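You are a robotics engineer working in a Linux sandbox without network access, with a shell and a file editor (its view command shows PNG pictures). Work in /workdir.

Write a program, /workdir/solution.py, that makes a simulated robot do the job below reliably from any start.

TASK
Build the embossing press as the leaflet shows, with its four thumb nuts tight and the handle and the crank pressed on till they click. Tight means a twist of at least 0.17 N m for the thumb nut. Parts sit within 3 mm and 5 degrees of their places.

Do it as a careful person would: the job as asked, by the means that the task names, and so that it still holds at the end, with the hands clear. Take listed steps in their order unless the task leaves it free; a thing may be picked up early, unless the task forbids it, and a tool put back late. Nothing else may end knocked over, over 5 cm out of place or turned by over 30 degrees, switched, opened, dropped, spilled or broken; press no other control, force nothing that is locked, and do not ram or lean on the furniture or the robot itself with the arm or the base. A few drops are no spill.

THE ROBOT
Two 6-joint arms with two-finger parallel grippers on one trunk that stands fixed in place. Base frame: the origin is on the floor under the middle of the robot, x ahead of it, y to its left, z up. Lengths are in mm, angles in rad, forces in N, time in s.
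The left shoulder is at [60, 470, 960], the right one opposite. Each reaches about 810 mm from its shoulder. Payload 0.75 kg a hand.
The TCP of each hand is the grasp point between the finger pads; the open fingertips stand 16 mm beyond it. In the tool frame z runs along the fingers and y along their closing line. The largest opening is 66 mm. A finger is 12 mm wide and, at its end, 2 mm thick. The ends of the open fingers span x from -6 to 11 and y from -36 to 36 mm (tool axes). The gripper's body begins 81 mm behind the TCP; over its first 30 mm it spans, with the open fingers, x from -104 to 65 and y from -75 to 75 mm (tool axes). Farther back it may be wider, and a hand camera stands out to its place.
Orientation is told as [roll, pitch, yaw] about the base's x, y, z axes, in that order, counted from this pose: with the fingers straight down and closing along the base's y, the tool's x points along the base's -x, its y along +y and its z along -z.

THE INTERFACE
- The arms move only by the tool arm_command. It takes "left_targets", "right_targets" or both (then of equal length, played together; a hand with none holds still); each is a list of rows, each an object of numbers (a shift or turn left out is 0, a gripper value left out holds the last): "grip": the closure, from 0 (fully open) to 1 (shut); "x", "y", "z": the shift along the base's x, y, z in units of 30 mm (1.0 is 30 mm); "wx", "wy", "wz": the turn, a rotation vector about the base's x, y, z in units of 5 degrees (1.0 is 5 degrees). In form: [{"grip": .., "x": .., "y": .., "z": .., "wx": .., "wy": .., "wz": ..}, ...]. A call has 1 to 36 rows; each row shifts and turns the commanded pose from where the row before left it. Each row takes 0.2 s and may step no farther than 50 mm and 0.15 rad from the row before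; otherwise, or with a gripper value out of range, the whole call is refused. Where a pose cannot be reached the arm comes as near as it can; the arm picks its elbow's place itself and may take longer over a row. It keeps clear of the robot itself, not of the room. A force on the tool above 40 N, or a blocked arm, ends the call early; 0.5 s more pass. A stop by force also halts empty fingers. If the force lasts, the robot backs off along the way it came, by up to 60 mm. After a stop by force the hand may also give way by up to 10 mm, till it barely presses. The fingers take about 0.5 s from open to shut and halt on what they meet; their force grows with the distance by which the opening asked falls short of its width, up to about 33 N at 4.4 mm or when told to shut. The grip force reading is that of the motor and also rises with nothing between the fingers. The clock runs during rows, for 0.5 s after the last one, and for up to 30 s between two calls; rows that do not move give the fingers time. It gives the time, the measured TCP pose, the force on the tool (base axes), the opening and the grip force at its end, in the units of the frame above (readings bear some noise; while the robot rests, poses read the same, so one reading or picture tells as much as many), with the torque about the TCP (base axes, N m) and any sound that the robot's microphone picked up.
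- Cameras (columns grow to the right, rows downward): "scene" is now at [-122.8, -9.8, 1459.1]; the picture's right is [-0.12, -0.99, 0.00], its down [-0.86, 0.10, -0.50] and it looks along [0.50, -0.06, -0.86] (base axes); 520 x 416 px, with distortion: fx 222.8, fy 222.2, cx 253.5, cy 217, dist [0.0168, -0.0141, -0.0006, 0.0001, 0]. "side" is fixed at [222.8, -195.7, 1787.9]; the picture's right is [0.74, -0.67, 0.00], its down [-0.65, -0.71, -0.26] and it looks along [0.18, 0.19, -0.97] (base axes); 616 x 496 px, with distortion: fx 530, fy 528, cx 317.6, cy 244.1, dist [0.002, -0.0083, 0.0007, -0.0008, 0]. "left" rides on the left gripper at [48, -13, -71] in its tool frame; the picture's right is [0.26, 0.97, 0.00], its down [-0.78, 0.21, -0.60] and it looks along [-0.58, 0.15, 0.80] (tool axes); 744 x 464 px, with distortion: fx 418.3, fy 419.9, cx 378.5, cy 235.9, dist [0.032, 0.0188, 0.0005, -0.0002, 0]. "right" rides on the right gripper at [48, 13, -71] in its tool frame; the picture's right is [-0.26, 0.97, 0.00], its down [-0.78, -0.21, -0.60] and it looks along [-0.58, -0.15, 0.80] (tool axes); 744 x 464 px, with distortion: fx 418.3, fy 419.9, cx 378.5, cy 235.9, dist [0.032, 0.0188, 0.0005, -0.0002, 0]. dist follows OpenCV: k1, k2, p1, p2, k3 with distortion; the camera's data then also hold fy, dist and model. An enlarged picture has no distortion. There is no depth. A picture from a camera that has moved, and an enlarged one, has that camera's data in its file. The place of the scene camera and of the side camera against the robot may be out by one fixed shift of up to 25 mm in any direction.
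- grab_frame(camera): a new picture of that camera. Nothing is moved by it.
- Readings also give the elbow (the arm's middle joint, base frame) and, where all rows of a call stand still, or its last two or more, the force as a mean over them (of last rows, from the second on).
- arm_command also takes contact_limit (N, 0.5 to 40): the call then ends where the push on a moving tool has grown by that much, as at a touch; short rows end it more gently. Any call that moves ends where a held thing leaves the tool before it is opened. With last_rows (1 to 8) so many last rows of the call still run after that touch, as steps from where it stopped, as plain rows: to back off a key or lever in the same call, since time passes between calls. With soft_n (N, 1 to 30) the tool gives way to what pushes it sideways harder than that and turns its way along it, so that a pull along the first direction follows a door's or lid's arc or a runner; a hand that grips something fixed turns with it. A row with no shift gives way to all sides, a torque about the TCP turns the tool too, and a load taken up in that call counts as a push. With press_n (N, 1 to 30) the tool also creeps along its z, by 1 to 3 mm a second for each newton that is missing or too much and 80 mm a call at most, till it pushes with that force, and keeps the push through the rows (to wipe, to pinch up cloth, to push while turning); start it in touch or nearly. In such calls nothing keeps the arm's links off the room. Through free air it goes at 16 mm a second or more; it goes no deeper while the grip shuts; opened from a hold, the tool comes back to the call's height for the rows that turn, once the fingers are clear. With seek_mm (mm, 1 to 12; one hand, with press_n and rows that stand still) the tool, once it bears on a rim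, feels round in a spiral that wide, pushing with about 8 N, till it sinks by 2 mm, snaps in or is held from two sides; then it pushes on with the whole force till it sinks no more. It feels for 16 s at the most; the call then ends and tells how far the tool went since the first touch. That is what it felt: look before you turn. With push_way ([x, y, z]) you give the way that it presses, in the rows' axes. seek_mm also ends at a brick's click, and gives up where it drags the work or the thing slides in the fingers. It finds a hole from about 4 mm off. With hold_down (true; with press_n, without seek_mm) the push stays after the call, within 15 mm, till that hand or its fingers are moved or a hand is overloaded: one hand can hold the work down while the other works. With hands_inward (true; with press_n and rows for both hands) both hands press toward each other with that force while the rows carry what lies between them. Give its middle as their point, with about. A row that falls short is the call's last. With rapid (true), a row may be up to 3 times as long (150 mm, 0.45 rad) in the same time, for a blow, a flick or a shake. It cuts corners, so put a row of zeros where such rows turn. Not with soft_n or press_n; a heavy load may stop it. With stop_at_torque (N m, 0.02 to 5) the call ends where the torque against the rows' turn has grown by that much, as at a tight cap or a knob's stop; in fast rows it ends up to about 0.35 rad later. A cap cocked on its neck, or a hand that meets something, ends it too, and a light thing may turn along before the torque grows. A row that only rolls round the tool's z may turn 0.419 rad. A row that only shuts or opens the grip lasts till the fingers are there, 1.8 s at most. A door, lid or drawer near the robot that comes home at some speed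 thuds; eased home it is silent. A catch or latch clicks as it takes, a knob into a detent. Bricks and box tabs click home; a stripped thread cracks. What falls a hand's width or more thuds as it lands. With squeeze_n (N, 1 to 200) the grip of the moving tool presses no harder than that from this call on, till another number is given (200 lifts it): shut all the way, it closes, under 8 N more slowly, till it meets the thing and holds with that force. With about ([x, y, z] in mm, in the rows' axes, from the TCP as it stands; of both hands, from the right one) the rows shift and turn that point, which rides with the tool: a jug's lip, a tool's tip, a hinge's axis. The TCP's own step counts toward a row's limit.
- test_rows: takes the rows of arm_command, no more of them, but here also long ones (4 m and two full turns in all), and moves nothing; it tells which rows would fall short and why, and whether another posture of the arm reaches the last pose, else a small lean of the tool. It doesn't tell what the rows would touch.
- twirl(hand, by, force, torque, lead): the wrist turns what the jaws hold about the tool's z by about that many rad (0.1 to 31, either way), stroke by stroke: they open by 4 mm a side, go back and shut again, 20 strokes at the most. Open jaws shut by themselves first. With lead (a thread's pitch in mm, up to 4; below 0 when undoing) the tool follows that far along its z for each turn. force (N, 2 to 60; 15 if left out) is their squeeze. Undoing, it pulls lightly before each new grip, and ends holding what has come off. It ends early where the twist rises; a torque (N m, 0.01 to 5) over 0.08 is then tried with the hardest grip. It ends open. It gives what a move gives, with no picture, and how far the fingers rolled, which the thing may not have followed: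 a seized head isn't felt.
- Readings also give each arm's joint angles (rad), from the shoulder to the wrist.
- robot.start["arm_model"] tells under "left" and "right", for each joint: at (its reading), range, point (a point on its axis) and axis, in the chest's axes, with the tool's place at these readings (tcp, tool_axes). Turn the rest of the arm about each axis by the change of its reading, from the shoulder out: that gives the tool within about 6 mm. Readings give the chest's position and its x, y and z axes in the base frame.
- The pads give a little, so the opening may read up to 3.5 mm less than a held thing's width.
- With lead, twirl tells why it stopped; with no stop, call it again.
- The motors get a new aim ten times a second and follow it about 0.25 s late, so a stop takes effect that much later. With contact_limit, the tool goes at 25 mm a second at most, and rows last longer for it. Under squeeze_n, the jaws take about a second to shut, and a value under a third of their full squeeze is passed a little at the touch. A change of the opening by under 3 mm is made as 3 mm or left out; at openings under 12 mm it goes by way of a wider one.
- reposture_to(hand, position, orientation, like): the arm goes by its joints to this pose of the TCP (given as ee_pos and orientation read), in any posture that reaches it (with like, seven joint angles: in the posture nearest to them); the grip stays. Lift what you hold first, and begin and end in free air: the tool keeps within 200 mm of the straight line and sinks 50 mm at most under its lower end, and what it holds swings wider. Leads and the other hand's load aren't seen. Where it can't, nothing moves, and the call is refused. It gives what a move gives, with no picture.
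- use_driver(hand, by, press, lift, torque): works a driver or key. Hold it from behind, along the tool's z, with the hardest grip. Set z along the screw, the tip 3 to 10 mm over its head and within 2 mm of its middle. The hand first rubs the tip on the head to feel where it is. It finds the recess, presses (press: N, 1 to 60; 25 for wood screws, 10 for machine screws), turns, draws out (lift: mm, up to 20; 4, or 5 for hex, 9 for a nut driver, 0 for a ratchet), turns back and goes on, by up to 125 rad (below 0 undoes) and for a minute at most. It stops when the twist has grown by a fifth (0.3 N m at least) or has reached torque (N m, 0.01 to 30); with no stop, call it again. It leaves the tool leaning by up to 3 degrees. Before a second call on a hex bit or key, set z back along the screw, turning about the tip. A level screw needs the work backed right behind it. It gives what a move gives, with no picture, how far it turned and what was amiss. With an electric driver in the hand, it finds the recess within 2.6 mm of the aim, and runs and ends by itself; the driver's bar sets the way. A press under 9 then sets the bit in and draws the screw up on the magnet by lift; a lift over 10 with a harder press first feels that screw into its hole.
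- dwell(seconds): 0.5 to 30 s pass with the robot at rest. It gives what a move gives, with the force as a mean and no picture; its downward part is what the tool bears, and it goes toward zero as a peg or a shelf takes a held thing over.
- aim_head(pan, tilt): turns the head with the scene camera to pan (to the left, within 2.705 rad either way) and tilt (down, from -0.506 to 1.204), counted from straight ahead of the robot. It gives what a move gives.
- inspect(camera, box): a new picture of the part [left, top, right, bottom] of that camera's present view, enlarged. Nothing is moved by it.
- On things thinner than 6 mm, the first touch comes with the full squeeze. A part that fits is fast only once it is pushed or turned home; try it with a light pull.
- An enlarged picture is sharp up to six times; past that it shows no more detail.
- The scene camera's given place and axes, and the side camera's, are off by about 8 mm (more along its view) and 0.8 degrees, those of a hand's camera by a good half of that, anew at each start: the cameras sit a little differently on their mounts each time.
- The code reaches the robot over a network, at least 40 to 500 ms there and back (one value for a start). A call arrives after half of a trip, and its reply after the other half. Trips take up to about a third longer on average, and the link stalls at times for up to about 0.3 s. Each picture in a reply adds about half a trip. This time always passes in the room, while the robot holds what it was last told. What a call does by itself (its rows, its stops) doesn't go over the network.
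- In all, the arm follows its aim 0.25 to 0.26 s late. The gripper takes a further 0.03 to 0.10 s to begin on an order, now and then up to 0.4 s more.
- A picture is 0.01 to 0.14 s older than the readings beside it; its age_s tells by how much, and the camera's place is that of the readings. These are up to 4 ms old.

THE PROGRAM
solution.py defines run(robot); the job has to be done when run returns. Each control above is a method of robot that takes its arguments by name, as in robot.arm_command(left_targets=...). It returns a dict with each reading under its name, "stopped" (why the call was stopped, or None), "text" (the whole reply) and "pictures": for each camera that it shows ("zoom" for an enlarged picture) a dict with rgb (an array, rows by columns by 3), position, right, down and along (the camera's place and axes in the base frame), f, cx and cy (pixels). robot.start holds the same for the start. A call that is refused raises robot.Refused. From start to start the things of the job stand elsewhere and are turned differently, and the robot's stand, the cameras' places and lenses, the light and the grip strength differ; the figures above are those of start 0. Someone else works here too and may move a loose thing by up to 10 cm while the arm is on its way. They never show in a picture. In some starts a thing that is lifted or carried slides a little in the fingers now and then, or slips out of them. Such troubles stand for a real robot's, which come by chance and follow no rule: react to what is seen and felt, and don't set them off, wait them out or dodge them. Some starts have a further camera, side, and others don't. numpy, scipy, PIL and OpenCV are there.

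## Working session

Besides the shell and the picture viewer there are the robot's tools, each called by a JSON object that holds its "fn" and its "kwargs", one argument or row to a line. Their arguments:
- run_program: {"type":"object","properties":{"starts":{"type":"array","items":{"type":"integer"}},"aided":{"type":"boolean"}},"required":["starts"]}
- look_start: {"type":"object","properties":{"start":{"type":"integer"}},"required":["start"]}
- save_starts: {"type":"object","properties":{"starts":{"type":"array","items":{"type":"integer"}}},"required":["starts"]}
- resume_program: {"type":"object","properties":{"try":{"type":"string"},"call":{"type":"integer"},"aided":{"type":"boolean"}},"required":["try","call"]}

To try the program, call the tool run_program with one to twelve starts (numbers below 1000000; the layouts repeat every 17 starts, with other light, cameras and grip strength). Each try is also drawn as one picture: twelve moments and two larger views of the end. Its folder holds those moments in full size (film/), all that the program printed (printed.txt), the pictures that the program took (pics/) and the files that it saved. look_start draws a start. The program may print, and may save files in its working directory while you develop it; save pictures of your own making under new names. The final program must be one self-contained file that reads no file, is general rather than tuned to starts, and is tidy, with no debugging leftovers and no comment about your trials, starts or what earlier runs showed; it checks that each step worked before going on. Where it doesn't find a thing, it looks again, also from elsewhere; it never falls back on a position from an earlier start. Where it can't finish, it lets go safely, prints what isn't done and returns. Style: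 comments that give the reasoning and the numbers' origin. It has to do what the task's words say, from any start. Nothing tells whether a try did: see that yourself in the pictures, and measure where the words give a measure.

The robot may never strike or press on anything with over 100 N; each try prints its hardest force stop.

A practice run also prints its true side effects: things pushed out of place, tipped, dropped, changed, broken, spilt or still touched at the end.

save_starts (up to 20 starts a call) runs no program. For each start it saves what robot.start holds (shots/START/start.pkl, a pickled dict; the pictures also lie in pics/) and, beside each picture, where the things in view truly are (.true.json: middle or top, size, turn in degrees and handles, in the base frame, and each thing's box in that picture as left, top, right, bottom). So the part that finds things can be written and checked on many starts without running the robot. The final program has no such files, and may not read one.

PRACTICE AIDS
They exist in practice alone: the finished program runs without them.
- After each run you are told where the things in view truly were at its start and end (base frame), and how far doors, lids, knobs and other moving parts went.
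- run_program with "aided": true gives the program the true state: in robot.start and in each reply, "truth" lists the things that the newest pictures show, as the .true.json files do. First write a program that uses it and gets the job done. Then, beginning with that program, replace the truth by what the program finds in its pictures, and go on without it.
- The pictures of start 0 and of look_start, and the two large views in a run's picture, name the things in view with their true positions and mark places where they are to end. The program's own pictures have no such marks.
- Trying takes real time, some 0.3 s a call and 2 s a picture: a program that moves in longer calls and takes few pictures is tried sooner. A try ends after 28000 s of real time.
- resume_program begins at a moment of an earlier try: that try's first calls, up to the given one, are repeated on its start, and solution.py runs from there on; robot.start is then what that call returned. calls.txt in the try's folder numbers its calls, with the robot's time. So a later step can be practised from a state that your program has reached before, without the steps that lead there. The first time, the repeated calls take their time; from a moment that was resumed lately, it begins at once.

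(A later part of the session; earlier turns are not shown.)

```bash
cd /workdir && cat src/f_arm.py src/g_sight.py src/h_plan.py
```

```text
# ----------------------------------------------------------------------------------------------
# The arms.
# ----------------------------------------------------------------------------------------------

# A joint stops this far (rad) short of its aim, and sags by this much for each mm that its load
# stands out. Both come from comparing aims with readings; the rest is learnt move by move.
FRICTION = np.array([2.7, 13.2, 7.6, 3.0, 3.8, 2.5]) / 1e3
SAG = np.array([0, 4.3, 2.8, 3.0, 1.0, 0]) / 1e5
SCATTER = np.array([1.3, 3.0, 4.5, 2.0, 3.5, 2.5]) / 1e3
ROW_UNITS = np.array([30, 30, 30, 5 * DEG, 5 * DEG, 5 * DEG])
WIDEST = 66.0


class Trouble(Exception):
    """A step didn't work out; whoever asked for it may try another way."""


class Arm:
    """One arm. Postures q are in the terms of the readings; poses T are true ones.

    The filter's unknowns are the joints' zero errors, the error of the arm's stand, and the
    rounding of the present readings.
    """

    holder = None

    def __init__(self, robot, name, belief):
        self.robot, self.name, self.belief = robot, name, belief
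        self.side = 1 if name == "left" else -1
        self.chain = Chain(robot.start["arm_model"][name], robot.start["chest position"])
        self.zeros, self.rounding, self.stand = np.zeros(6), np.zeros(6), np.eye(4)
        # The task gives 2 to 6 degrees at the tool; pictures show that most of it is in the wrist.
        belief.add(self, np.diag(np.r_[[0.012] * 3, [0.04] * 3, [5] * 3, [0.008] * 3, [0] * 6] ** 2))
        self.q, self.squeeze, self.held = self.chain.at, None, None
        self.read(robot.start)
        self.align()

    def pose_at(self, q):
        return self.stand @ self.chain.pose(q + self.zeros + self.rounding)

    def posture(self, T, room=0.04):
        """The posture that puts the tool at T, or None."""
        q = self.chain.solve(inv(self.stand) @ T)
        if q is None or self.chain.room(q - self.zeros) < room:
            return None
        return q - self.zeros - self.rounding

    def motion(self, point):
        joints = np.kron(np.eye(2), self.stand[:3, :3]) @ self.chain.jacobian(self.q + self.zeros)
        joints = lever(point - self.T[:3, 3]) @ joints
        return np.c_[joints, lever(point - self.chain.shoulder), joints]

    def correct(self, change):
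        self.zeros, self.rounding = self.zeros + change[:6], self.rounding + change[12:]
        shoulder = pose(self.chain.shoulder)
        self.stand = stepped(shoulder, change[6:12]) @ inv(shoulder) @ self.stand
        self.T = self.pose_at(self.q)

    def read(self, reply):
        axes = Rotation.from_euler("xyz", reply[self.name + "_orientation"]).as_matrix() @ DOWN
        q = np.array(reply[self.name + "_joint angles"])[MOVING]
        # The pose is given more finely than the angles, so they are trimmed to it.
        miss = step_between(self.chain.pose(q), pose(reply[self.name + "_ee_pos"], axes))
        q = q + np.clip(np.linalg.lstsq(self.chain.jacobian(q), miss, rcond=None)[0], -0.01, 0.01)
        moved = np.abs(q - self.q)
        if moved.max() > 3e-4:
            # Encoder steps are 1.5 mrad; what the links flex by changes slowly with the posture.
            self.rounding = np.zeros(6)
            self.belief.forget(self.slot[12:], np.eye(6) * 0.0007 ** 2)
            self.belief.loosen(self.slot[:6], np.eye(6) * 0.0012 ** 2 * min(norm(moved), 1))
        self.q, self.T = q, self.pose_at(q)
        self.opening = reply[self.name + "_gripper_width"]
        self.force = np.array(reply[self.name + "_ft_force"])
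        self.reply = reply

    def sag(self, q):
        T, points, axes = self.chain.links(q)
        loads = np.array([points[4]] * 3 + [T[:3, 3]] * 3)
        return SAG * cross(axes.T, (loads - points).T)[2]

    def align(self):
        """Rows count from the commanded pose, which no reading tells; a move by the joints sets it anew."""
        aim = self.chain.pose(self.q + self.sag(self.q))
        position, angles = aim[:3, 3].round(1), Rotation.from_matrix(aim[:3, :3] @ DOWN).as_euler("xyz").round(3)
        self.call("reposture_to", hand=self.name, position=position.tolist(), orientation=angles.tolist(),
                  like=self.reply[self.name + "_joint angles"])
        self.aim = pose(position, Rotation.from_euler("xyz", angles).as_matrix() @ DOWN)
        self.bias, self.bias_doubt, self.aligned = np.zeros(6), 4 * SCATTER ** 2, True

    def call(self, control, **arguments):
        try:
            self.read(getattr(self.robot, control)(**arguments))
        except self.robot.Refused as refusal:
            raise Trouble(f"the {self.name} arm refused: {refusal}") from None
        return self.reply

    def send(self, aims, opening=None, **options):
        """Play rows that lead through these aims of the joints. Tells whether all were played."""
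        rows, reached, aim = [], [], self.aim
        for q in aims:
            whole = step_between(aim, self.chain.pose(q))
            count = int(max(norm(whole[:3]) / 48, norm(whole[3:]) / 0.145)) + 1
            step = np.r_[np.round(whole[:3] / count, 1), np.round(whole[3:] / count, 4)]    # as the robot rounds
            for _ in range(count):
                aim = stepped(aim, step)
                reached.append(aim)
                rows.append(dict(zip(("x", "y", "z", "wx", "wy", "wz"), (step / ROW_UNITS).tolist())))
        if opening is not None:
            rows[0]["grip"] = float(np.clip(1 - opening / WIDEST, 0, 1))
        for first in range(0, len(rows), 36):
            self.call("arm_command", **{self.name + "_targets": rows[first:first + 36]}, **options)
            self.aim = reached[first:first + 36][-1]
            if self.reply["stopped"]:
                self.aim = self.chain.pose(self.q)      # a stop makes the measured pose the aim
                self.bias_doubt += 9 * SCATTER ** 2
                return False
        return True

    def play(self, path, free=True, **options):
        """Follow postures, aiming ahead by each joint's friction. A joint that isn't to move is
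        aimed at the middle of its dead band, where friction holds it fast."""
        path = np.array([self.q] * 3 + list(path))
        ways = np.clip((path[3:] - path[:-3]) / 0.002, -1, 1)
        ways = np.where(np.abs(path[3:] - path[2:-1]) > 0.002, np.sign(path[3:] - path[2:-1]), ways)
        done = self.send([q + self.sag(q) + self.bias + w * FRICTION for q, w in zip(path[3:], ways)], **options)
        if done and free:
            self.bias_doubt += SCATTER ** 2 * (0.1 + 3 * min(norm(path[-1] - path[0]), 1))
            gain = np.abs(ways[-1]) * self.bias_doubt / (self.bias_doubt + SCATTER ** 2)
            self.bias = np.clip(self.bias + gain * (path[-1] - self.q), -0.08, 0.08)
            self.bias_doubt *= 1 - gain
        return done

    def line(self, goal, start=None, pitch=12.0, room=0.0):
        """Postures along the straight way to a pose, about pitch mm apart; None if out of reach."""
        start = self.T if start is None else start
        whole = step_between(start, goal)
        count = int(max(norm(whole[:3]), 200 * norm(whole[3:])) / pitch) + 1
        path = [self.posture(stepped(start, whole * (i + 1) / count), room) for i in range(count)]
        if any(q is None for q in path) or (count > 1 and np.abs(np.diff(path, axis=0)).max() > 1.0):
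            return None
        return path

    def slide(self, goal, pitch=12.0, **options):
        path = self.line(goal, pitch=pitch, room=-0.1)
        if path is None:
            raise Trouble(f"the {self.name} arm doesn't reach")
        return self.play(path, **options)

    def miss(self, goal):
        """How far off the tool is, in mm; a turn counts as it shows 40 mm from the TCP."""
        step = step_between(self.T, goal)
        return max(norm(step[:3] * (1, 1, 0.7)), 40 * norm(step[3:]))

    def settle(self, goal, within, tries=5):
        for _ in range(tries):
            if self.miss(goal) < within:
                break
            self.slide(goal)
        return self.miss(goal) < 2 * within

    def grip(self, opening, squeeze=None):
        options = {} if squeeze in (None, self.squeeze) else {"squeeze_n": squeeze}
        self.squeeze = squeeze or self.squeeze
        row = {"grip": float(np.clip(1 - opening / WIDEST, 0, 1))}
        self.call("arm_command", **{self.name + "_targets": [row, row]}, **options)


# ----------------------------------------------------------------------------------------------
# Looking at things.
# ----------------------------------------------------------------------------------------------

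TABLE = 740.0       # heights count from the table's top; a different stand shows as an error of the arms


class Camera(Thing):
    def __init__(self, robot, name, picture, local, holder=None):
        super().__init__(name, local, holder)
        self.robot = robot
        self.f, self.centre = picture["f"], np.array([picture["cx"], picture["cy"]])
        self.size = np.array(picture["rgb"].shape[1::-1])

    def look(self, points=None, margin=6.0):
        """An enlarged picture that holds the points with a margin (mm), or else the whole view."""
        low, high = np.zeros(2), self.size
        if points is not None:
            local = apply(inv(self.T), points)
            depth = np.maximum(local[:, 2:], 20)
            low = np.clip(self.centre + self.f * ((local[:, :2] - margin) / depth).min(0), 0, self.size)
            high = np.clip(self.centre + self.f * ((local[:, :2] + margin) / depth).max(0), 0, self.size)
        extent = self.size * np.clip(((high - low) / self.size).max(), 1 / 6, 1)    # sharp up to six times
        corner = np.clip((low + high - extent) / 2, 0, self.size - extent)
        reply = self.robot.inspect(camera=self.kind, box=[int(v) for v in np.r_[corner, corner + extent]])
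        view = View(reply["pictures"]["zoom"], self.T)
        view.camera = self
        return view


class Sight:
    """The robot's arms and cameras, and the parts that it knows of."""

    def __init__(self, robot):
        self.robot, self.belief, self.parts = robot, Belief(), []
        self.arms = [Arm(robot, name, self.belief) for name in ("left", "right")]
        for arm in self.arms:
            picture = robot.start["pictures"][arm.name]
            mount = inv(arm.T) @ camera_pose(picture)
            arm.camera = self.belief.add(Camera(robot, arm.name, picture, mount, arm), spread(5, 5, 0.7, 0.7))
            arm.fingers = self.belief.add(Thing("fingers", np.eye(4), arm), spread(0.05, 0.05, 0.05, 0.05))

    def screens(self, view, thing):
        """All that may hide some of the thing in this view."""
        middle = thing.corners.mean(0)
        reach = norm(thing.corners - middle).max() + 15
        sight = np.linspace(view.eye, middle, 30)
        solids = [s for arm in self.arms if thing is not arm.fingers for s in fingers(arm.opening, arm.T)]
        solids += [s for arm in self.arms if view.camera is not arm.camera for s in placed(PALM, arm.T)]
        for part in self.parts:
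            if part is not thing and norm(sight - part.T[:3, 3]).min() < reach + 130:
                solids += part.body
        return [s for s in solids if norm(sight - s.middle).min() < reach + s.reach]

    def fit(self, view, thing):
        """Search the view for the thing as widely as the doubt about it asks."""
        view.T = view.camera.T
        doubt = self.belief.doubt(thing, view.camera)
        deviation = np.sqrt(np.diag(doubt))
        pitch = np.clip(6 / norm(thing.corners - thing.corners.mean(0)).max(), 4 * DEG, 12 * DEG)

        def angles(sigma, most):
            count = min(int(2.2 * sigma / pitch + 0.3), most)
            return np.arange(-count, count + 1) * pitch

        turns, leans = angles(deviation[5], 5), angles(deviation[3:5].max(), 1)
        return locate(view, thing.solids, thing.T, doubt, self.screens(view, thing), 1.5 + 3 * deviation[:3].max(),
                      turns, leans)

    def see(self, view, thing, least=0.5):
        """Find the thing near where it should be and learn from that. Tells whether it is there."""
        fit = self.fit(view, thing)
        if fit.quality >= least:
            self.belief.learn(thing, view.camera, fit)
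            view.T = view.camera.T
        return fit.quality >= least


# ----------------------------------------------------------------------------------------------
# Planning: where the fingers may take a part, and ways that touch nothing.
# ----------------------------------------------------------------------------------------------

PAD = np.array([3.6, 0.0, 12.0])    # the middle of a fingertip's face, in the tool's axes
STEEPEST = 56 * DEG                 # a hand that leans more than this brings its rail near the table


class Grasp:
    """The tool's pose in a part's axes: its pads at a point, closing along y when yaw is 0,
    leaning about the closing line, and tipped across it."""

    def __init__(self, point, width, yaw, lean=0.0, tip=0.0, cost=0.0, pad=PAD):
        self.T = pose(point, rot(Z * yaw) @ DOWN @ rot(X * tip) @ rot(Y * lean)) @ pose(-pad)
        self.width, self.cost = width, cost


def pinches(axis, width, points, tips=(0,), cost=0.0):
    """Grasps that close along x or y at any lean; later points are the less good ones."""
    quarter = 0 if axis is Y else np.pi / 2
    return [Grasp(point, width, quarter + half, lean * DEG, tip * DEG, cost + 0.3 * rank)
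            for rank, point in enumerate(points) for half in (0, np.pi) for tip in tips
            for lean in np.arange(-180, 180, 7.5)]


def both_ends(axis, width, x, y, heights, cost=0.0):
    return [g for s in SIDES for g in pinches(axis, width, [(s * x, s * y, z) for z in heights], cost=cost)]


def plate_grasps(tip):
    """An upright finger would meet the brass roller, so the hand is tipped away from it and holds
    the plate by one upper and one lower edge, the upper one 4 mm from the fingertip."""
    pad = PAD - Z * (22 * np.sin(abs(tip)) - 5 * np.cos(tip))
    return [Grasp((0, 0, 36), 42.5, half, lean * DEG, tip, pad=pad) for half in (0, np.pi) for lean in range(-30, 31, 10)]


GRASPS = {
    "frame": both_ends(X, 16, 0, 26, [55]) + both_ends(Y, 22.8, 0, 24.6, [60], 1.0),
    "block": pinches(X, 23.2, [(0, 0, z) for z in (11, 14, 16)]) + pinches(Y, 34, [(0, 0, 14)], cost=3),
    "pad": pinches(X, 23.2, [(0, 0, z) for z in (6, 9)]),
    "steel roller": pinches(Y, 27, [(0, 0, -4)], range(-30, 31, 10)),
    "brass roller": pinches(Y, 26.4, [(0, 0, -4)], range(-30, 31, 10)),
    "guard": pinches(Y, 41, [(0, 0, 62), (0, 0, 68)]) + both_ends(X, 17, 0, 18, [70], 3.0),
    "feed plate": plate_grasps(27 * DEG) + plate_grasps(-27 * DEG) + pinches(Y, 44, [(0, 0, 35)]),
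    "bridge": pinches(Y, 44, [(0, 0, 3), (0, 0, 5)]),
    "nut": [Grasp((0, 0, 7), 24.4, yaw * DEG, lean * DEG, pad=PAD * (lean != 0, 1, 1))
            for yaw in range(0, 360, 30) for lean in range(-50, 51, 10)],
    "handle": pinches(Y, 12, [(0, 0, 23)]) + both_ends(X, 16, 30, 0, [10]),
    "crank": pinches(Y, 16, [(9, 0, 0)], range(-180, 180, 15)),
}


def cloud(solids, every=1):
    """Points along the solids' edges, each with its radius."""
    return np.concatenate([s.edges[::every, [0, 1, 2, 12]] for s in solids] + [np.zeros((0, 4))])


def gap(solids, T, points):
    """The least distance (negative: overlap) between solids at pose T and a cloud, up to 30 mm."""
    local, least = apply(inv(T), points[:, :3]), 30.0
    for solid in solids:
        near = norm(local - solid.middle) < solid.reach + 30 + points[:, 3]
        if near.any():
            least = min(least, (-depth_in([solid], local[near]) - points[near, 3]).min())
    return least


class Obstacles:
    def __init__(self, solids, floor=TABLE):
        self.solids, self.floor = solids, floor
        self.points = cloud(solids, 2)
        self.middles = np.array([s.middle for s in solids]).reshape(-1, 3)
        self.reaches = np.array([s.reach for s in solids])

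    def clearance(self, movers, T):
        """How near the movers, given in the axes of T, come to anything."""
        points = cloud(movers, 2)
        points[:, :3] = apply(T, points[:, :3])
        low, high = points[:, :3].min(0) - 45, points[:, :3].max(0) + 45
        least = min((points[:, 2] - points[:, 3]).min() - self.floor,
                    gap(movers, T, self.points[((self.points[:, :3] > low) & (self.points[:, :3] < high)).all(1)]))
        points = points[points[:, 2] < TABLE + 150]         # nothing stands higher than the press
        near = norm(self.middles - T[:3, 3]) < self.reaches + 110
        return min(least, gap(list(itertools.compress(self.solids, near)), np.eye(4), points))


def backed(T, distance):
    return T @ pose(-Z * distance)


def lean_of(T):
    return np.arccos(np.clip(-T[2, 2], -1, 1))


def within_reach(arm, T):
    """The pose, drawn toward the shoulder as far as is needed to reach it."""
    inward = unit((arm.chain.shoulder - backed(T, 200)[:3, 3]) * (1, 1, 0))
    return next((near for d in range(0, 200, 10) if arm.posture(near := shifted(T, inward * d), 0.0) is not None), None)


def sweep(arm, start, end):
    """Postures that go by the joints from one posture to another, at some 170 mm a second."""
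    far = norm(arm.chain.pose(end)[:3, 3] - arm.chain.pose(start)[:3, 3])
    return list(np.linspace(start, end, int(max(far / 35, np.abs(end - start).max() / 0.12)) + 2)[1:])


def route(arm, goal, movers, obstacles):
    """A way to the goal: direct if that is free, else rising first and coming down at the end."""
    start = arm.T
    slack = [obstacles.clearance(movers, T) - 2 for T in (start, goal)]
    low, high = sorted((start[2, 3], goal[2, 3]))
    for height in (low, high + 25, high + 70, high + 120, high + 180):
        over = [T if T[2, 3] >= height else within_reach(arm, shifted(T, Z * (height - T[2, 3]))) for T in (start, goal)]
        if over[0] is None or over[1] is None:
            continue
        up = [arm.q] if over[0] is start else arm.line(over[0], pitch=25)
        top, down = arm.posture(over[1], 0.0), arm.line(goal, over[1], pitch=20)
        if up is None or top is None or down is None:
            continue
        path = up + sweep(arm, up[-1], top) + down
        # A moving arm trails and cuts corners, so it wants 18 mm of room except near the two ends.
        if all(obstacles.clearance(movers, T) > min(12, *(s + 0.08 * norm(T[:3, 3] - end[:3, 3])
                                                          for s, end in zip(slack, (start, goal))))
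               for T in map(arm.pose_at, path)):
            return path
    return None
```

```bash
cd /workdir && cat dev/hooks.py dev/exp0.py dev/exp1.py; cat /tmp/e4.py; cat dev/build.py dev/off.py dev/vis.py dev/lg.sh dev/mont.py
```

```text
# ---- dev only: recording, overlays
import pickle, time, os, traceback
np.set_printoptions(suppress=True, linewidth=200, precision=1)
_LOG = open('log.txt', 'w', buffering=1)
class Rec:
    def __init__(s, r):
        s._r = r; s.start = r.start; s.Refused = r.Refused; s.n = 0; s.t = 0; s.truth = r.start.get('truth'); s.pics = 0
        global REC; REC = s
    def __getattr__(s, name):
        if name.startswith('__'): raise AttributeError(name)
        def f(**k):
            out = getattr(s._r, name)(**k); s.n += 1; s.t = out.get('t', s.t); s.truth = out.get('truth') or s.truth
            s.pics += name in ('inspect', 'grab_frame')
            extra = [l for l in out['text'].split('\n') if not l.startswith(('t:', 'left', 'right', 'chest', 'head', 'stops so'))]
            if name not in ('inspect', 'grab_frame') and (extra or out['stopped']): log('   !', name, out['stopped'], ' | '.join(extra)[:400])
            return out
        return f
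    def __getstate__(s): return {}
def log(*a): print('[%d %.0fs]' % (REC.n, REC.t), *a, file=_LOG)
def sd(step): return step / [1, 1, 1, DEG, DEG, DEG]
def overlay(view, items, name):
    im = cv2.LUT(view.rgb[:, :, ::-1].copy(), (255 * (np.arange(256) / 255) ** .75).astype(np.uint8))
    for solids, T, scr, col in items:
        o = Outline(view, solids, T, scr, most=500)
        if len(o.points):
            for p in o.seen(view, T)[1]: cv2.circle(im, tuple(int(x) for x in p * 16), 10, col, -1, cv2.LINE_AA, 4)
    cv2.putText(im, name, (3, 16), 0, .6, (0, 0, 0), 3); cv2.putText(im, name, (3, 16), 0, .6, (0, 255, 255), 1)
    os.makedirs('o', exist_ok=True); cv2.imwrite('o/' + name.replace(' ', '_') + '.jpg', im)
_fit = Sight.fit
def _fit2(self, view, thing, *a, **k):
    t0 = time.process_time(); f = _fit(self, view, thing, *a, **k); t1 = time.process_time() - t0
    d = np.sqrt(np.diag(self.belief.doubt(thing, view.camera)))
    if not len(f.hits): return f
    log('   fit', view.camera.kind[0], thing.kind, 'q %.2f n %d' % (f.quality, len(f.hits)), 'd', sd(step_between(thing.T, f.T)), 'sd', sd(d), '%.1fs' % t1)
    overlay(view, [(thing.solids, f.T, self.screens(view, thing), (0, 255, 0) if f.quality > .5 else (0, 0, 255))], '%04d %s%s' % (REC.n, thing.kind, self.parts.index(thing) if thing in self.parts else ''))
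    return f
Sight.fit = _fit2
NAMES = {'press base': ('base', (-9, 0, 55)), 'side frame': ('frame', (0, 0, 36.5)), 'bronze bearing block': ('block', (0, 0, 14)), 'pressure pad': ('pad', (0, 0, 5)),
         'plain steel roller': ('steel roller', (5.5, 0, 0)), 'ribbed brass roller': ('brass roller', (-4, 0, 0)), 'feed plate': ('feed plate', (0, 0, 20.5)),
         'gear guard': ('guard', (0, 0, 38)), 'top bridge': ('bridge', (0, 0, 4)), 'thumb nut': ('nut', (0, 0, 7))}
def true_pose(t):
    kind, c = NAMES[t['name']]
    return kind, flat_pose(*t['centre'], (t['yaw'] - 90 * ('roller' in kind)) * DEG) @ pose(-np.array(c))
import sys, types
def _module():
    m = types.ModuleType(__name__); m.__dict__.update(globals()); sys.modules[__name__] = m
def save(S, tag=''):
    _module()
    class P(pickle.Pickler):
        def persistent_id(s, o): return 'robot' if isinstance(o, Rec) else None
    with open('state%d.pkl' % REC.n, 'wb') as f: P(f).dump(S)
    log('SAVED', tag)
def load(path):
    _module()
    class U(pickle.Unpickler):
        def persistent_load(s, p): return REC
        def find_class(s, m, n): return globals()[n] if m == '<run_path>' else super().find_class(m, n)
    REC.n = int(path.split('state')[-1][:-4])
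    return U(open(path, 'rb')).load()
def swing(arm,T,**k):
    q=arm.posture(T); n=int(max(norm(step_between(arm.T,T)[:3])/35,np.abs(q-arm.q).max()/.11))+1
    arm.play(np.linspace(arm.q,q,n+1)[1:],**k)
def view_pose(arm,P,dist,lean=None,roll=0):
    r=unit((P-arm.chain.shoulder)*[1,1,0]); az=np.arctan2(r[1],r[0])
    for l in np.arange(0 if lean is None else lean,1.2,.1):
        R=rot(Z*az)@rot(-Y*l)@DOWN@rot(Z*roll); T=pose(axes=R); C=T@arm.camera.local
        T=shifted(T,P-C[:3,3]-dist*unit(C[:3,:3]@[0,-.15,1]))
        if arm.posture(T,.15) is not None: return T
def setup(robot):
    S=Sight(robot)
    for arm in S.arms:
        T=pose((520,arm.side*330,1180),rot(-1.1*Y)@DOWN); swing(arm,T); log('miss',sd(step_between(T,arm.T)))
        for o in (66,20):
            if o<66: arm.grip(o)
            arm.fingers.solids=fingers(arm.opening); S.see(arm.camera.look(),arm.fingers)
        log(arm.camera.local[:3,3],rotvec(arm.camera.local)*100)
        swing(arm,pose((300,arm.side*400,1080),DOWN),opening=66)
    for t in robot.start['truth']:
        k,T=true_pose(t); S.parts.append(S.belief.add(Thing(k,T),spread(3,.3 if k!='base' else .02,.1,2)))
    return S
def calib(robot):
    S=setup(robot); base=S.parts[0]; base.local[2,3]=740
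    for arm in S.arms:
        for roll,lean in ((0,0),(1.2,.3),(-1.2,0)):
            T=view_pose(arm,apply(base.T,(0,0,30)),290,lean,roll); swing(arm,T)
            S.see(arm.camera.look(),base)
        swing(arm,pose((300,arm.side*400,1080),DOWN))
    return S
def G(tip,yaw=0,lean=0,side=0):
    return pose(tip,rot(Z*yaw)@DOWN@rot(Y*lean)@rot(X*side))@pose((-3.65,0,-TIP))
def st(arm,tag,goal=None):
    r=arm.reply; log(tag,'' if goal is None else sd(step_between(goal,arm.T)),'F',arm.force,r[arm.name+'_wrist_torque'],'w',arm.opening,r[arm.name+'_gripper_force'])
def pick(S,arm,part,g,opening,up=45,squeeze=200):
    swing(arm,shifted(part.T@g,Z*(up+90)),opening=66); arm.slide(shifted(part.T@g,Z*up))
    S.see(arm.camera.look(part.corners),part)
    arm.slide(shifted(part.T@g,Z*up*.6),opening=opening); arm.slide(part.T@g,pitch=5); arm.settle(part.T@g,1); st(arm,'at',part.T@g)
    arm.grip(0,squeeze); st(arm,'shut',part.T@g)
    S.belief.put(part,part.T,spread(1.5,1,2,2),arm)
def peek(cam,name,pts=None):
    v=cam.look(pts); overlay(v,[],'%04d %s'%(REC.n,name)); return v
def obst(S,*but,floor=TABLE): return Obstacles([s for p in S.parts if p not in but for s in p.body],floor)
def travel(S,arm,goal,**k):
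    mv=fingers(max(arm.opening,k.get('opening',0)))+PALM+(placed(arm.held.solids,arm.held.local) if arm.held else [])
    t=time.process_time(); p=route(arm,goal,mv,obst(S,arm.held)); 
    if p is None: raise Trouble('no route')
    arm.play(p,**k); log('travel',len(p),'%.1fs'%(time.process_time()-t),sd(step_between(goal,arm.T)))
def plan(S,part,goals,entry,short=0,arms=None):
    t=time.process_time(); c=[]
    for arm in arms or S.arms:
        for g in GRASPS[part.kind]:
            P=part.T@g.T
            if lean_of(P)>STEEPEST or arm.posture(P) is None or arm.posture(shifted(P,Z*30)) is None: continue
            for i,goal in enumerate(goals):
                Q=shifted(goal@g.T,Z*short)
                if lean_of(Q)>STEEPEST or arm.posture(Q,.1) is None or arm.posture(shifted(Q,Z*(entry+15)),.1) is None: continue
                c.append((g.cost+3*(lean_of(P)+lean_of(Q)),arm,g,i,P,Q))
    c.sort(key=lambda x:x[0]); o=obst(S,part,floor=part.corners[:,2].min()); o2=obst(S,part); best=None
    for cost,arm,g,i,P,Q in c:
        if best and cost>best[0]: break
        a=o.clearance(fingers(g.width+12)+PALM,P); b=o2.clearance(fingers(g.width+2)+PALM,Q)
        cost+=2*max(0,1.5-a)+2*max(0,1.5-b)
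        if not best or cost<best[0]: best=(cost,arm,g,i,a,b)
    log('plan',part.kind,len(c),best[1].name,'cost %.1f clear %.1f %.1f lean %.0f'%(best[0],best[4],best[5],lean_of(part.T@best[2].T)/DEG),best[2].T[:3,3],'%.1fs'%(time.process_time()-t))
    return best[1:4]
def take(S,arm,part,g):
    travel(S,arm,backed(part.T@g.T,55),opening=66)
    if not S.see(arm.camera.look(part.corners,12),part): raise Trouble('not seen')
    arm.slide(backed(part.T@g.T,35),opening=g.width+14); arm.slide(backed(part.T@g.T,2),pitch=5); arm.settle(part.T@g.T,.9); st(arm,'at',part.T@g.T)
    arm.grip(0,200); st(arm,'shut',part.T@g.T)
    if abs(arm.opening-g.width)>4: raise Trouble('missed')
    S.belief.put(part,part.T,spread(1.2,1,2,2),arm); arm.held=part
    arm.slide(shifted(arm.T,Z*30),pitch=4); st(arm,'lifted')
    S.see(arm.camera.look(part.corners),part); log('inhand',sd(step_between(inv(g.T),part.local)))
def insert(S,arm,part,seat,entry,refs,short=0,tol=.45,up=Z,over=3,let=True,clear=0,az=None):
    goal=lambda h:shifted(seat(),up*h)@inv(part.local)
    def err(h): 
        d=apply(shifted(seat(),up*h),KEY)-apply(part.T,KEY); return norm(d-np.outer(d@up,up)).max()
    KEY=np.array([[0,10,0],[0,-10,0]])
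    def look():
        S.belief.loosen(part.slot,spread(.2,.2,.3,.3))
        for v in (o.camera.look(np.r_[part.corners,apply(seat(),apply(inv(part.T),part.corners))],20),arm.camera.look()):
            for r in refs: S.see(v,r)
            S.see(v,part)
    travel(S,arm,goal(max(entry,clear)+14)); o=watch(S,arm,seat()[:3,3]+up*entry,az); look()
    if clear: arm.settle(goal(clear+8),1.2); arm.slide(goal(entry+8),pitch=5); look()
    height=lambda:(part.T[:3,3]-seat()[:3,3])@up
    def settle(h):
        for k in range(8):
            arm.slide(goal(h),free=h>entry)
            if err(h)<tol and arm.miss(goal(h))<1.2: break
        log('settled',k+1,'%.2f'%err(h))
    settle(entry+4); look()
    if err(entry+4)>tol+.15: settle(entry+4)
    end=short if short else -over; nxt=entry-6; stuck=0
    while True:
        nxt0=height(); h=max(nxt,end); arm.slide(goal(h),pitch=2.5,free=False); now=height()
        if h==end and now<short+2.8: st(arm,'seated %.1f'%now,goal(h)); break
        nxt=h-12
        if now-h>(3.5 if h>now-9 and nxt0-h<11 else 5.5) or h==end:
            st(arm,'STUCK at %.1f'%now,goal(h)); stuck+=1
            if stuck>5:
                if now<short+6: break
                raise Trouble('stuck')
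            arm.slide(goal(now+3),free=False); look(); settle(now+3); nxt=now-6
    look(); log('before release',sd(step_between(seat(),part.T)))
    if not let: return
    release(S,arm,part,refs)
def release(S,arm,part,refs,by=7):
    arm.play([arm.q],free=False); T=part.T; arm.grip(arm.opening+by); st(arm,'open'); arm.held=None
    S.belief.put(part,T,spread(.7,3,1.5,1.5),S.parts[0])
    for r in refs: S.belief.loosen(r.slot,spread(.4,.02,.05,.3))
    arm.slide(backed(arm.T,30),pitch=5,free=False); arm.slide(within_reach(arm,shifted(arm.T,Z*max(10,TABLE+140-arm.T[2,3])))); arm.grip(66)
    travel(S,arm,view_pose(arm,part.corners.mean(0),215)); v=arm.camera.look(np.r_[S.parts[0].corners,part.corners])
    for r in refs+[part]: S.see(v,r); log('     ',r.kind,sd(step_between(np.eye(4),r.local)))
def park(S,arm): travel(S,arm,pose((300,arm.side*400,1080),DOWN))
def fitpart(S,part,seat,entry,refs,halves=(0,np.pi),short=0,**k):
    arm,g,i=plan(S,part,[seat()@turn(Z*a) for a in halves],max(entry,k.get('clear',0)),short)
    for o in S.arms:
        if o is not arm and o.T[1,3]*o.side<200: park(S,o)
    take(S,arm,part,g); insert(S,arm,part,lambda:seat()@turn(Z*halves[i]),entry,refs,short,**k); save(S,part.kind); return arm
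def level(T): return flat_pose(*T[:3,3],yaw_of(T))

def reshape(S):
    for p in S.parts: p.solids=SHAPES[p.kind]
def axle(a,b):
    p,q=(apply(x.T,(0,0,AXLE)) for x in (a,b)); return flat_pose(*(p+q)/2,np.arctan2(*(q-p)[1::-1]))
def inframe(fr,z): return level(fr.T@pose((0,0,73)))@pose((0,0,z-73))

def eye_pose(arm,P,az,el,dist,o):
    """tool pose with the camera looking at P from azimuth/elevation"""
    d=-np.array([np.cos(az)*np.cos(el),np.sin(az)*np.cos(el),np.sin(el)]); best=None
    for roll in np.arange(-180,180,15)*DEG:
        r=unit(np.cross(d,Z)); C=pose(P-dist*d,np.c_[r,np.cross(d,r),d]@rot(Z*roll)@rot(-X*.15)); T=C@inv(arm.camera.local)
        q=arm.posture(T,.15)
        if q is not None and (best is None or lean_of(T)<best[0]) and o.clearance(fingers(66)+PALM,T)>20: best=(lean_of(T),T)
def other(S,arm): return S.arms[arm is S.arms[0]]
def watch(S,arm,P,az=None,el=.45,dist=290):
    o=other(S,arm); T=next(T for e in np.arange(el,1.2,.1) if (T:=eye_pose(o,P,o.side*np.pi/2 if az is None else az,e,dist,obst(S))) is not None); log('watch',T[:3,3],lean_of(T)/DEG); travel(S,o,T,opening=66); return o
def keep(S,v,part,name):
    os.makedirs('k',exist_ok=True); pickle.dump((dict(rgb=v.rgb,f=v.f,cx=v.centre[0],cy=v.centre[1]),v.camera.T,part.T if part else None,[(a.opening,a.T) for a in S.arms]),open('k/%s_%04d.pkl'%(name,REC.n),'wb')); overlay(v,[],'%04d k%s'%(REC.n,name))
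def push(S,arm,top,depth=8,lean=0):
    c=[top@Grasp((0,0,0),0,a,lean,pad=PAD+Z*4).T for a in (np.pi/2,-np.pi/2)]; T=min((T for T in c if arm.posture(T) is not None),key=lambda T:abs(arm.posture(T)[5]))
    travel(S,arm,shifted(T,Z*35),opening=0); arm.settle(shifted(T,Z*15),1.5); arm.slide(shifted(T,-Z*depth),pitch=3,free=False); st(arm,'pushed',T); arm.slide(within_reach(arm,shifted(T,Z*45)),free=False); arm.grip(66)
KJ=np.array([43,265,227,78,37,10.4])*1e3
DATA=[]
_send=Arm.send
def _send2(self,aims,*a,**k):
    ok=_send(self,aims,*a,**k); DATA.append((self.name,self.chain.solve(self.aim)-self.q-self.sag(self.q),self.chain.jacobian(self.q).T@np.r_[self.force,1e3*np.array(self.reply[self.name+'_wrist_torque'])])); pickle.dump(DATA,open('k.pkl','wb')); return ok
Arm.send=_send2
def lean_on(arm,q,F,M=(0,0,0)): return q+arm.sag(q)+arm.bias+arm.chain.jacobian(q).T@np.r_[F,M]/KJ
def run(robot):
  try:
    robot=Rec(robot); S=load('/workdir/runs/037_start5/state820.pkl'); L,R=S.arms; base=S.parts[0]; P=S.parts; nut=P[15]; reshape(S)
    def where(cam,sd_=2,a=2):
        v=cam.look(base.corners); S.belief.loosen(base.slot,spread(sd_,.01,.01,a)); S.see(v,P[14]); S.see(v,base); log('base',base.T[:2,3],'%.1f'%(yaw_of(base.T)/DEG))
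    L.grip(0,200); ts=[]
    for k in range(22):
        L.send([L.chain.solve(L.aim)+[0,0,0,0,0,-.035]]); ts.append((L.reply['left_wrist_torque'][2],L.opening))
    log(ts); where(R.camera); L.play([L.q],free=False); L.grip(36); L.slide(shifted(L.T,Z*50)); R.align(); watch(S,R,apply(base.T,(0,0,50)),1.7,.6,380)
    g=Grasp((0,0,94),44,0); g=min((Grasp((0,0,94),44,a) for a in (0,np.pi)),key=lambda g:abs(R.posture(base.T@g.T)[5]+1))
    travel(S,R,shifted(base.T@g.T,Z*35),opening=60); R.settle(shifted(base.T@g.T,Z*15),1); R.settle(base.T@g.T,1); R.grip(0,200); st(R,'shut'); T=base.T
    for k in range(1,9):
        goal=flat_pose(*(T[:2,3]+(np.array([360,-20])-T[:2,3])*k/8),740,k/8*122*DEG); R.slide(goal@g.T,free=False); st(R,'turn',goal@g.T)
    base.local=level(R.T@inv(g.T)); base.local[2,3]=740; where(L.camera,5,6); R.play([R.q],free=False); q=R.q.copy(); T=R.T; r=unit((T[:3,3]-R.chain.shoulder)*[1,1,0])
    for f in (4,8,12,16,20):
        R.send([lean_on(R,q,-r*f)]*2); st(R,'pull %d'%f,T)
        if norm(R.T[:3,3]-T[:3,3])>5: break
    R.play([R.q],free=False); R.grip(60); R.slide(shifted(R.T,Z*50)); where(L.camera,5,3); save(S)
  except Exception: log(traceback.format_exc()[-400:])
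import sys,glob,re
# build.py [experiment.py] : src/*.py (+ experiment, whose run() overrides) -> solution.py
open('/workdir/solution.py','w').write('def run(robot):\n    raise RuntimeError("build failed")\n')
s=''.join(open(f).read() for f in sorted(glob.glob('/workdir/src/*.py')))
for f in sys.argv[1:]: s+='\n\n'+open(f).read()
compile(s,'built','exec'); open('/workdir/solution.py','w').write(s); print(s.count('\n'),'lines')
# offline: exec solution.py's definitions, load a state pickle
import os,sys
os.makedirs('/tmp/off',exist_ok=True); os.chdir('/tmp/off')
exec(compile(open('/workdir/solution.py').read(),'/workdir/solution.py','exec'))
class _R: start={}; Refused=KeyError
Rec(_R())
import sys,json,glob,pickle,os
import numpy as np,cv2
np.set_printoptions(suppress=True,linewidth=220,precision=2)
for f in sorted(glob.glob('/workdir/src/*.py')): exec(compile(open(f).read(),f,'exec'))
def loadpic(path):
    j=json.load(open(path[:-3]+'json')); j['rgb']=cv2.imread(path)[:,:,::-1]; return j
def draw(view,items,im=None,sc=1):
    if im is None: im=cv2.resize(view.rgb[:,:,::-1],None,fx=sc,fy=sc,interpolation=cv2.INTER_CUBIC).copy()
    for it in items:
        solids,T=it[:2]; o=Outline(view,solids,T,it[2] if len(it)>2 else ())
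        for p in o.seen(view,T)[1]:
            cv2.circle(im,tuple(int(x) for x in ((p+.5)*sc-.5)*16),12,it[3] if len(it)>3 else (0,255,0),-1,cv2.LINE_AA,4)
    return im
def sheet(ims,cols,path,sc=1):
    ims=[cv2.resize(i,None,fx=sc,fy=sc,interpolation=cv2.INTER_AREA) for i in ims]
    H=max(i.shape[0] for i in ims);W=max(i.shape[1] for i in ims)
    n=-(-len(ims)//cols); M=np.zeros((n*H,cols*W,3),np.uint8)
    for k,i in enumerate(ims): M[k//cols*H:k//cols*H+i.shape[0],k%cols*W:k%cols*W+i.shape[1]]=i
    cv2.imwrite(path,M)
#!/bin/bash
# lg.sh RUN : short log (fits only when poor)
for d in /workdir/runs/$1*; do echo == $d; awk '!/ fit /||/q 0\.[0-5]/' $d/log.txt | grep -v -E "travel|lifted|\] at |inhand" | sed 's/ sd .*//; s/\] \[[-0-9., ]*\] w/] w/; s/  */ /g' | cut -c1-${2:-150} | tail -n ${3:-40}; done
#!/usr/bin/env python3
# mont.py out cols scale [-r] files...
import sys,cv2,numpy as np
out,cols,sc=sys.argv[1],int(sys.argv[2]),float(sys.argv[3]); fs=sys.argv[4:]
rot=fs[0]=='-r'
if rot: fs=fs[1:]
ims=[]
for f in fs:
    i=cv2.imread(f)
    if rot: i=i[::-1,::-1].copy()
    i=cv2.resize(i,None,fx=sc,fy=sc,interpolation=cv2.INTER_AREA if sc<1 else cv2.INTER_CUBIC)
    cv2.putText(i,f.split('/')[-1][:-4],(3,12),0,0.4,(0,255,255),1); ims.append(i)
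H=max(i.shape[0] for i in ims);W=max(i.shape[1] for i in ims)
n=-(-len(ims)//cols); M=np.zeros((n*H,cols*W,3),np.uint8)
for k,i in enumerate(ims): M[k//cols*H:k//cols*H+i.shape[0],k%cols*W:k%cols*W+i.shape[1]]=i
cv2.imwrite(out,M); print(M.shape)
```

View /workdir/v/leaf.png

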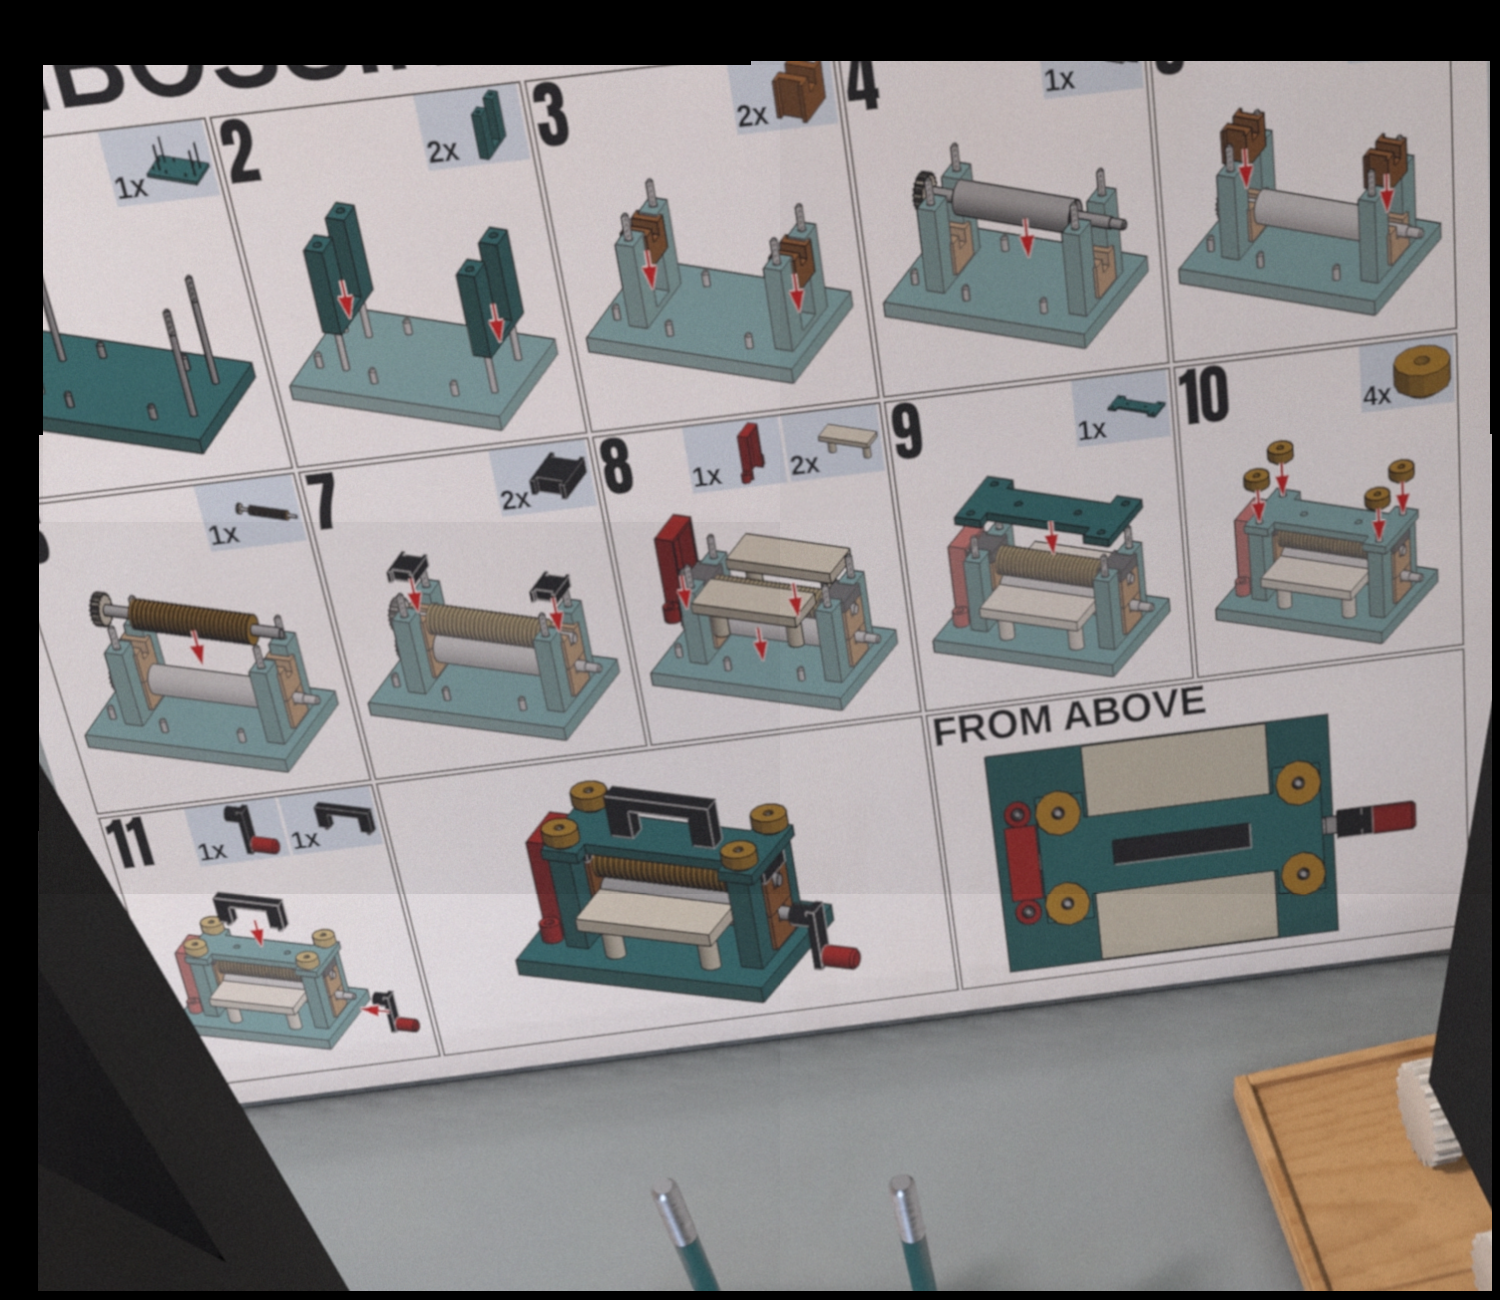

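```bash
cd /workdir && ls runs | tail -50 | tr '\n' ' '; ls runs/007_start1 runs/007_start1/pics; ls runs/006_start0/pics runs/009*/pics | head -60; ls shots/1 shots/1/pics; cat dev/lib0.py
```

```text
007_start3 007_start4 007_start5 007_start6 007_start7 007_start8 008_start10 008_start11 008_start12 008_start13 008_start14 008_start15 008_start16 008_start17 008_start9 009_start0 010_start0 011_start13 011_start15 011_start5 012_start5 013_start5 013_start8 014_start5 015_start11 015_start22 015_start8 016_start5 017_start5 018_start5 019_start5 020_start5 021_start5 022_start5 023_start5 024_start5 025_start5 026_start5 027_start5 028_start5 029_start5 030_start5 031_start5 032_start5 033_start5 034_start5 035_start5 036_start5 037_start5 038_start5 runs/007_start1:
calls.txt
film
film.png
pics
printed.txt
solution.py
survey.pkl

runs/007_start1/pics:
000_left.json
000_left.png
000_right.json
000_right.png
000_scene.json
000_scene.png
000_side.json
000_side.png
005_scene.json
005_scene.png
006_zoom.json
006_zoom.png
007_zoom.json
007_zoom.png
008_zoom.json
008_zoom.png
runs/006_start0/pics:
000_left.json
000_left.png
000_right.json
000_right.png
000_scene.json
000_scene.png
000_side.json
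000_side.png
004_side.json
004_side.png
005_zoom.json
005_zoom.png
006_zoom.json
006_zoom.png
007_zoom.json
007_zoom.png
008_zoom.json
008_zoom.png
009_zoom.json
009_zoom.png
010_zoom.json
010_zoom.png
011_zoom.json
011_zoom.png
013_scene.json
013_scene.png
014_zoom.json
014_zoom.png
015_zoom.json
015_zoom.png
016_zoom.json
016_zoom.png
017_zoom.json
017_zoom.png
018_zoom.json
018_zoom.png
019_zoom.json
019_zoom.png

runs/009_start0/pics:
000_left.json
000_left.png
000_right.json
000_right.png
000_scene.json
000_scene.png
000_side.json
000_side.png
004_left.json
004_left.png
005_zoom.json
005_zoom.png
006_zoom.json
006_zoom.png
007_zoom.json
007_zoom.png
008_zoom.json
008_zoom.png
010_left.json
shots/1:
pics
start.pkl

shots/1/pics:
000_left.json
000_left.png
000_left.true.json
000_right.json
000_right.png
000_right.true.json
000_scene.json
000_scene.png
000_scene.true.json
000_side.json
000_side.png
000_side.true.json
import numpy as np, time, os, sys, pickle
from scipy.spatial.transform import Rotation as Rot
R0=np.diag([-1.,1,-1])
def R_of(rpy): return Rot.from_euler('xyz',rpy).as_matrix()@R0
class Bot:
    def __init__(s,robot):
        s.r=robot; s.last=robot.start
        s.cmd={h:s.pose(h) for h in('left','right')}
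    def pose(s,h): return np.array(s.last[h+'_ee_pos']),R_of(s.last[h+'_orientation'])
    def rows(s,h,p,R,step=30,astep=0.12,grip=None):
        p0,Ra=s.cmd[h]
        d=np.array(p,float)-p0; w=Rot.from_matrix(R@Ra.T).as_rotvec()
        n=int(max(1,np.ceil(max(np.linalg.norm(d)/step,np.linalg.norm(w)/astep))))
        row=dict(zip(('x','y','z','wx','wy','wz'),map(float,np.r_[d/n/30,w/n/np.radians(5)])))
        if grip is not None: row['grip']=grip
        s.cmd[h]=(np.array(p,float),R)
        return [row]*n
    def go(s,h,p,R,step=30,grip=None,**k):
        rows=s.rows(h,p,R,step,grip=grip)
        for i in range(0,len(rows),36):
            s.last=s.r.arm_command(**{h+'_targets':rows[i:i+36]},**k)
        return s.last
    def show(s,h,tag=''):
        p,R=s.pose(h); pc,Rc=s.cmd[h]
        print(tag,h,'t',s.last['t'],'p',p,'err',np.round(p-pc,1),np.round(np.degrees(Rot.from_matrix(R@Rc.T).as_rotvec()),2),'F',s.last[h+'_ft_force'],'T',s.last[h+'_wrist_torque'],'w',s.last[h+'_gripper_width'],s.last[h+'_gripper_force'],s.last['stopped'])
CAM={'left':(np.array([48,-13,-71.]),np.array([[0.26,0.97,0],[-0.78,0.21,-0.6],[-0.58,0.15,0.8]])),'right':(np.array([48,13,-71.]),np.array([[-0.26,0.97,0],[-0.78,-0.21,-0.6],[-0.58,-0.15,0.8]]))}
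def proj(pic,P):
    d=np.array(P,float)-pic['position']; z=d@pic['along']
    return np.array([pic['cx']+pic['f']*(d@pic['right'])/z,pic['cy']+pic['f']*(d@pic['down'])/z]),z
def zoom_at(robot,cam,pic,P,width_mm):
    (u,v),z=proj(pic,P); H,W=pic['rgb'].shape[:2]
    w=min(W,width_mm*pic['f']/z); h=w*H/W
    l=np.clip(u-w/2,0,W-w); t=np.clip(v-h/2,0,H-h)
    return robot.inspect(camera=cam,box=[int(l),int(t),int(l+w),int(t+h)])['pictures']['zoom']
```

```bash
cd /workdir && tail -25 runs/007_start1/solution.py; python dev/mont.py v/m.png 3 1 runs/007_start5/pics/00[678]_zoom.png runs/008_start11/pics/00[678]_zoom.png runs/007_start2/pics/00[678]_zoom.png
```

```text
        for i in range(0,len(rows),36):
            s.last=s.r.arm_command(**{h+'_targets':rows[i:i+36]},**k)
        return s.last
    def show(s,h,tag=''):
        p,R=s.pose(h); pc,Rc=s.cmd[h]
        print(tag,h,'t',s.last['t'],'p',p,'err',np.round(p-pc,1),np.round(np.degrees(Rot.from_matrix(R@Rc.T).as_rotvec()),2),'F',s.last[h+'_ft_force'],'T',s.last[h+'_wrist_torque'],'w',s.last[h+'_gripper_width'],s.last[h+'_gripper_force'],s.last['stopped'])
CAM={'left':(np.array([48,-13,-71.]),np.array([[0.26,0.97,0],[-0.78,0.21,-0.6],[-0.58,0.15,0.8]])),'right':(np.array([48,13,-71.]),np.array([[-0.26,0.97,0],[-0.78,-0.21,-0.6],[-0.58,-0.15,0.8]]))}
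def proj(pic,P):
    d=np.array(P,float)-pic['position']; z=d@pic['along']
    return np.array([pic['cx']+pic['f']*(d@pic['right'])/z,pic['cy']+pic['f']*(d@pic['down'])/z]),z
def zoom_at(robot,cam,pic,P,width_mm):
    (u,v),z=proj(pic,P); H,W=pic['rgb'].shape[:2]
    w=min(W,width_mm*pic['f']/z); h=w*H/W
    l=np.clip(u-w/2,0,W-w); t=np.clip(v-h/2,0,H-h)
    return robot.inspect(camera=cam,box=[int(l),int(t),int(l+w),int(t+h)])['pictures']['zoom']
def run(robot):
    b=Bot(robot)
    b.go('left',[300,400,1080],R_of([0,0,0])); 
    b.go('right',[300,-400,1080],R_of([0,0,0]))
    robot.aim_head(pan=0,tilt=0.9)
    pic=robot.grab_frame(camera='scene')['pictures']['scene']
    out=[pic]
    for P,w in (([480,230,760],520),([480,-60,760],520),([480,-380,760],520)):
        out.append(zoom_at(robot,'scene',pic,P,w))
    pickle.dump(out,open('survey.pkl','wb'))
(1251, 1560, 3)
```

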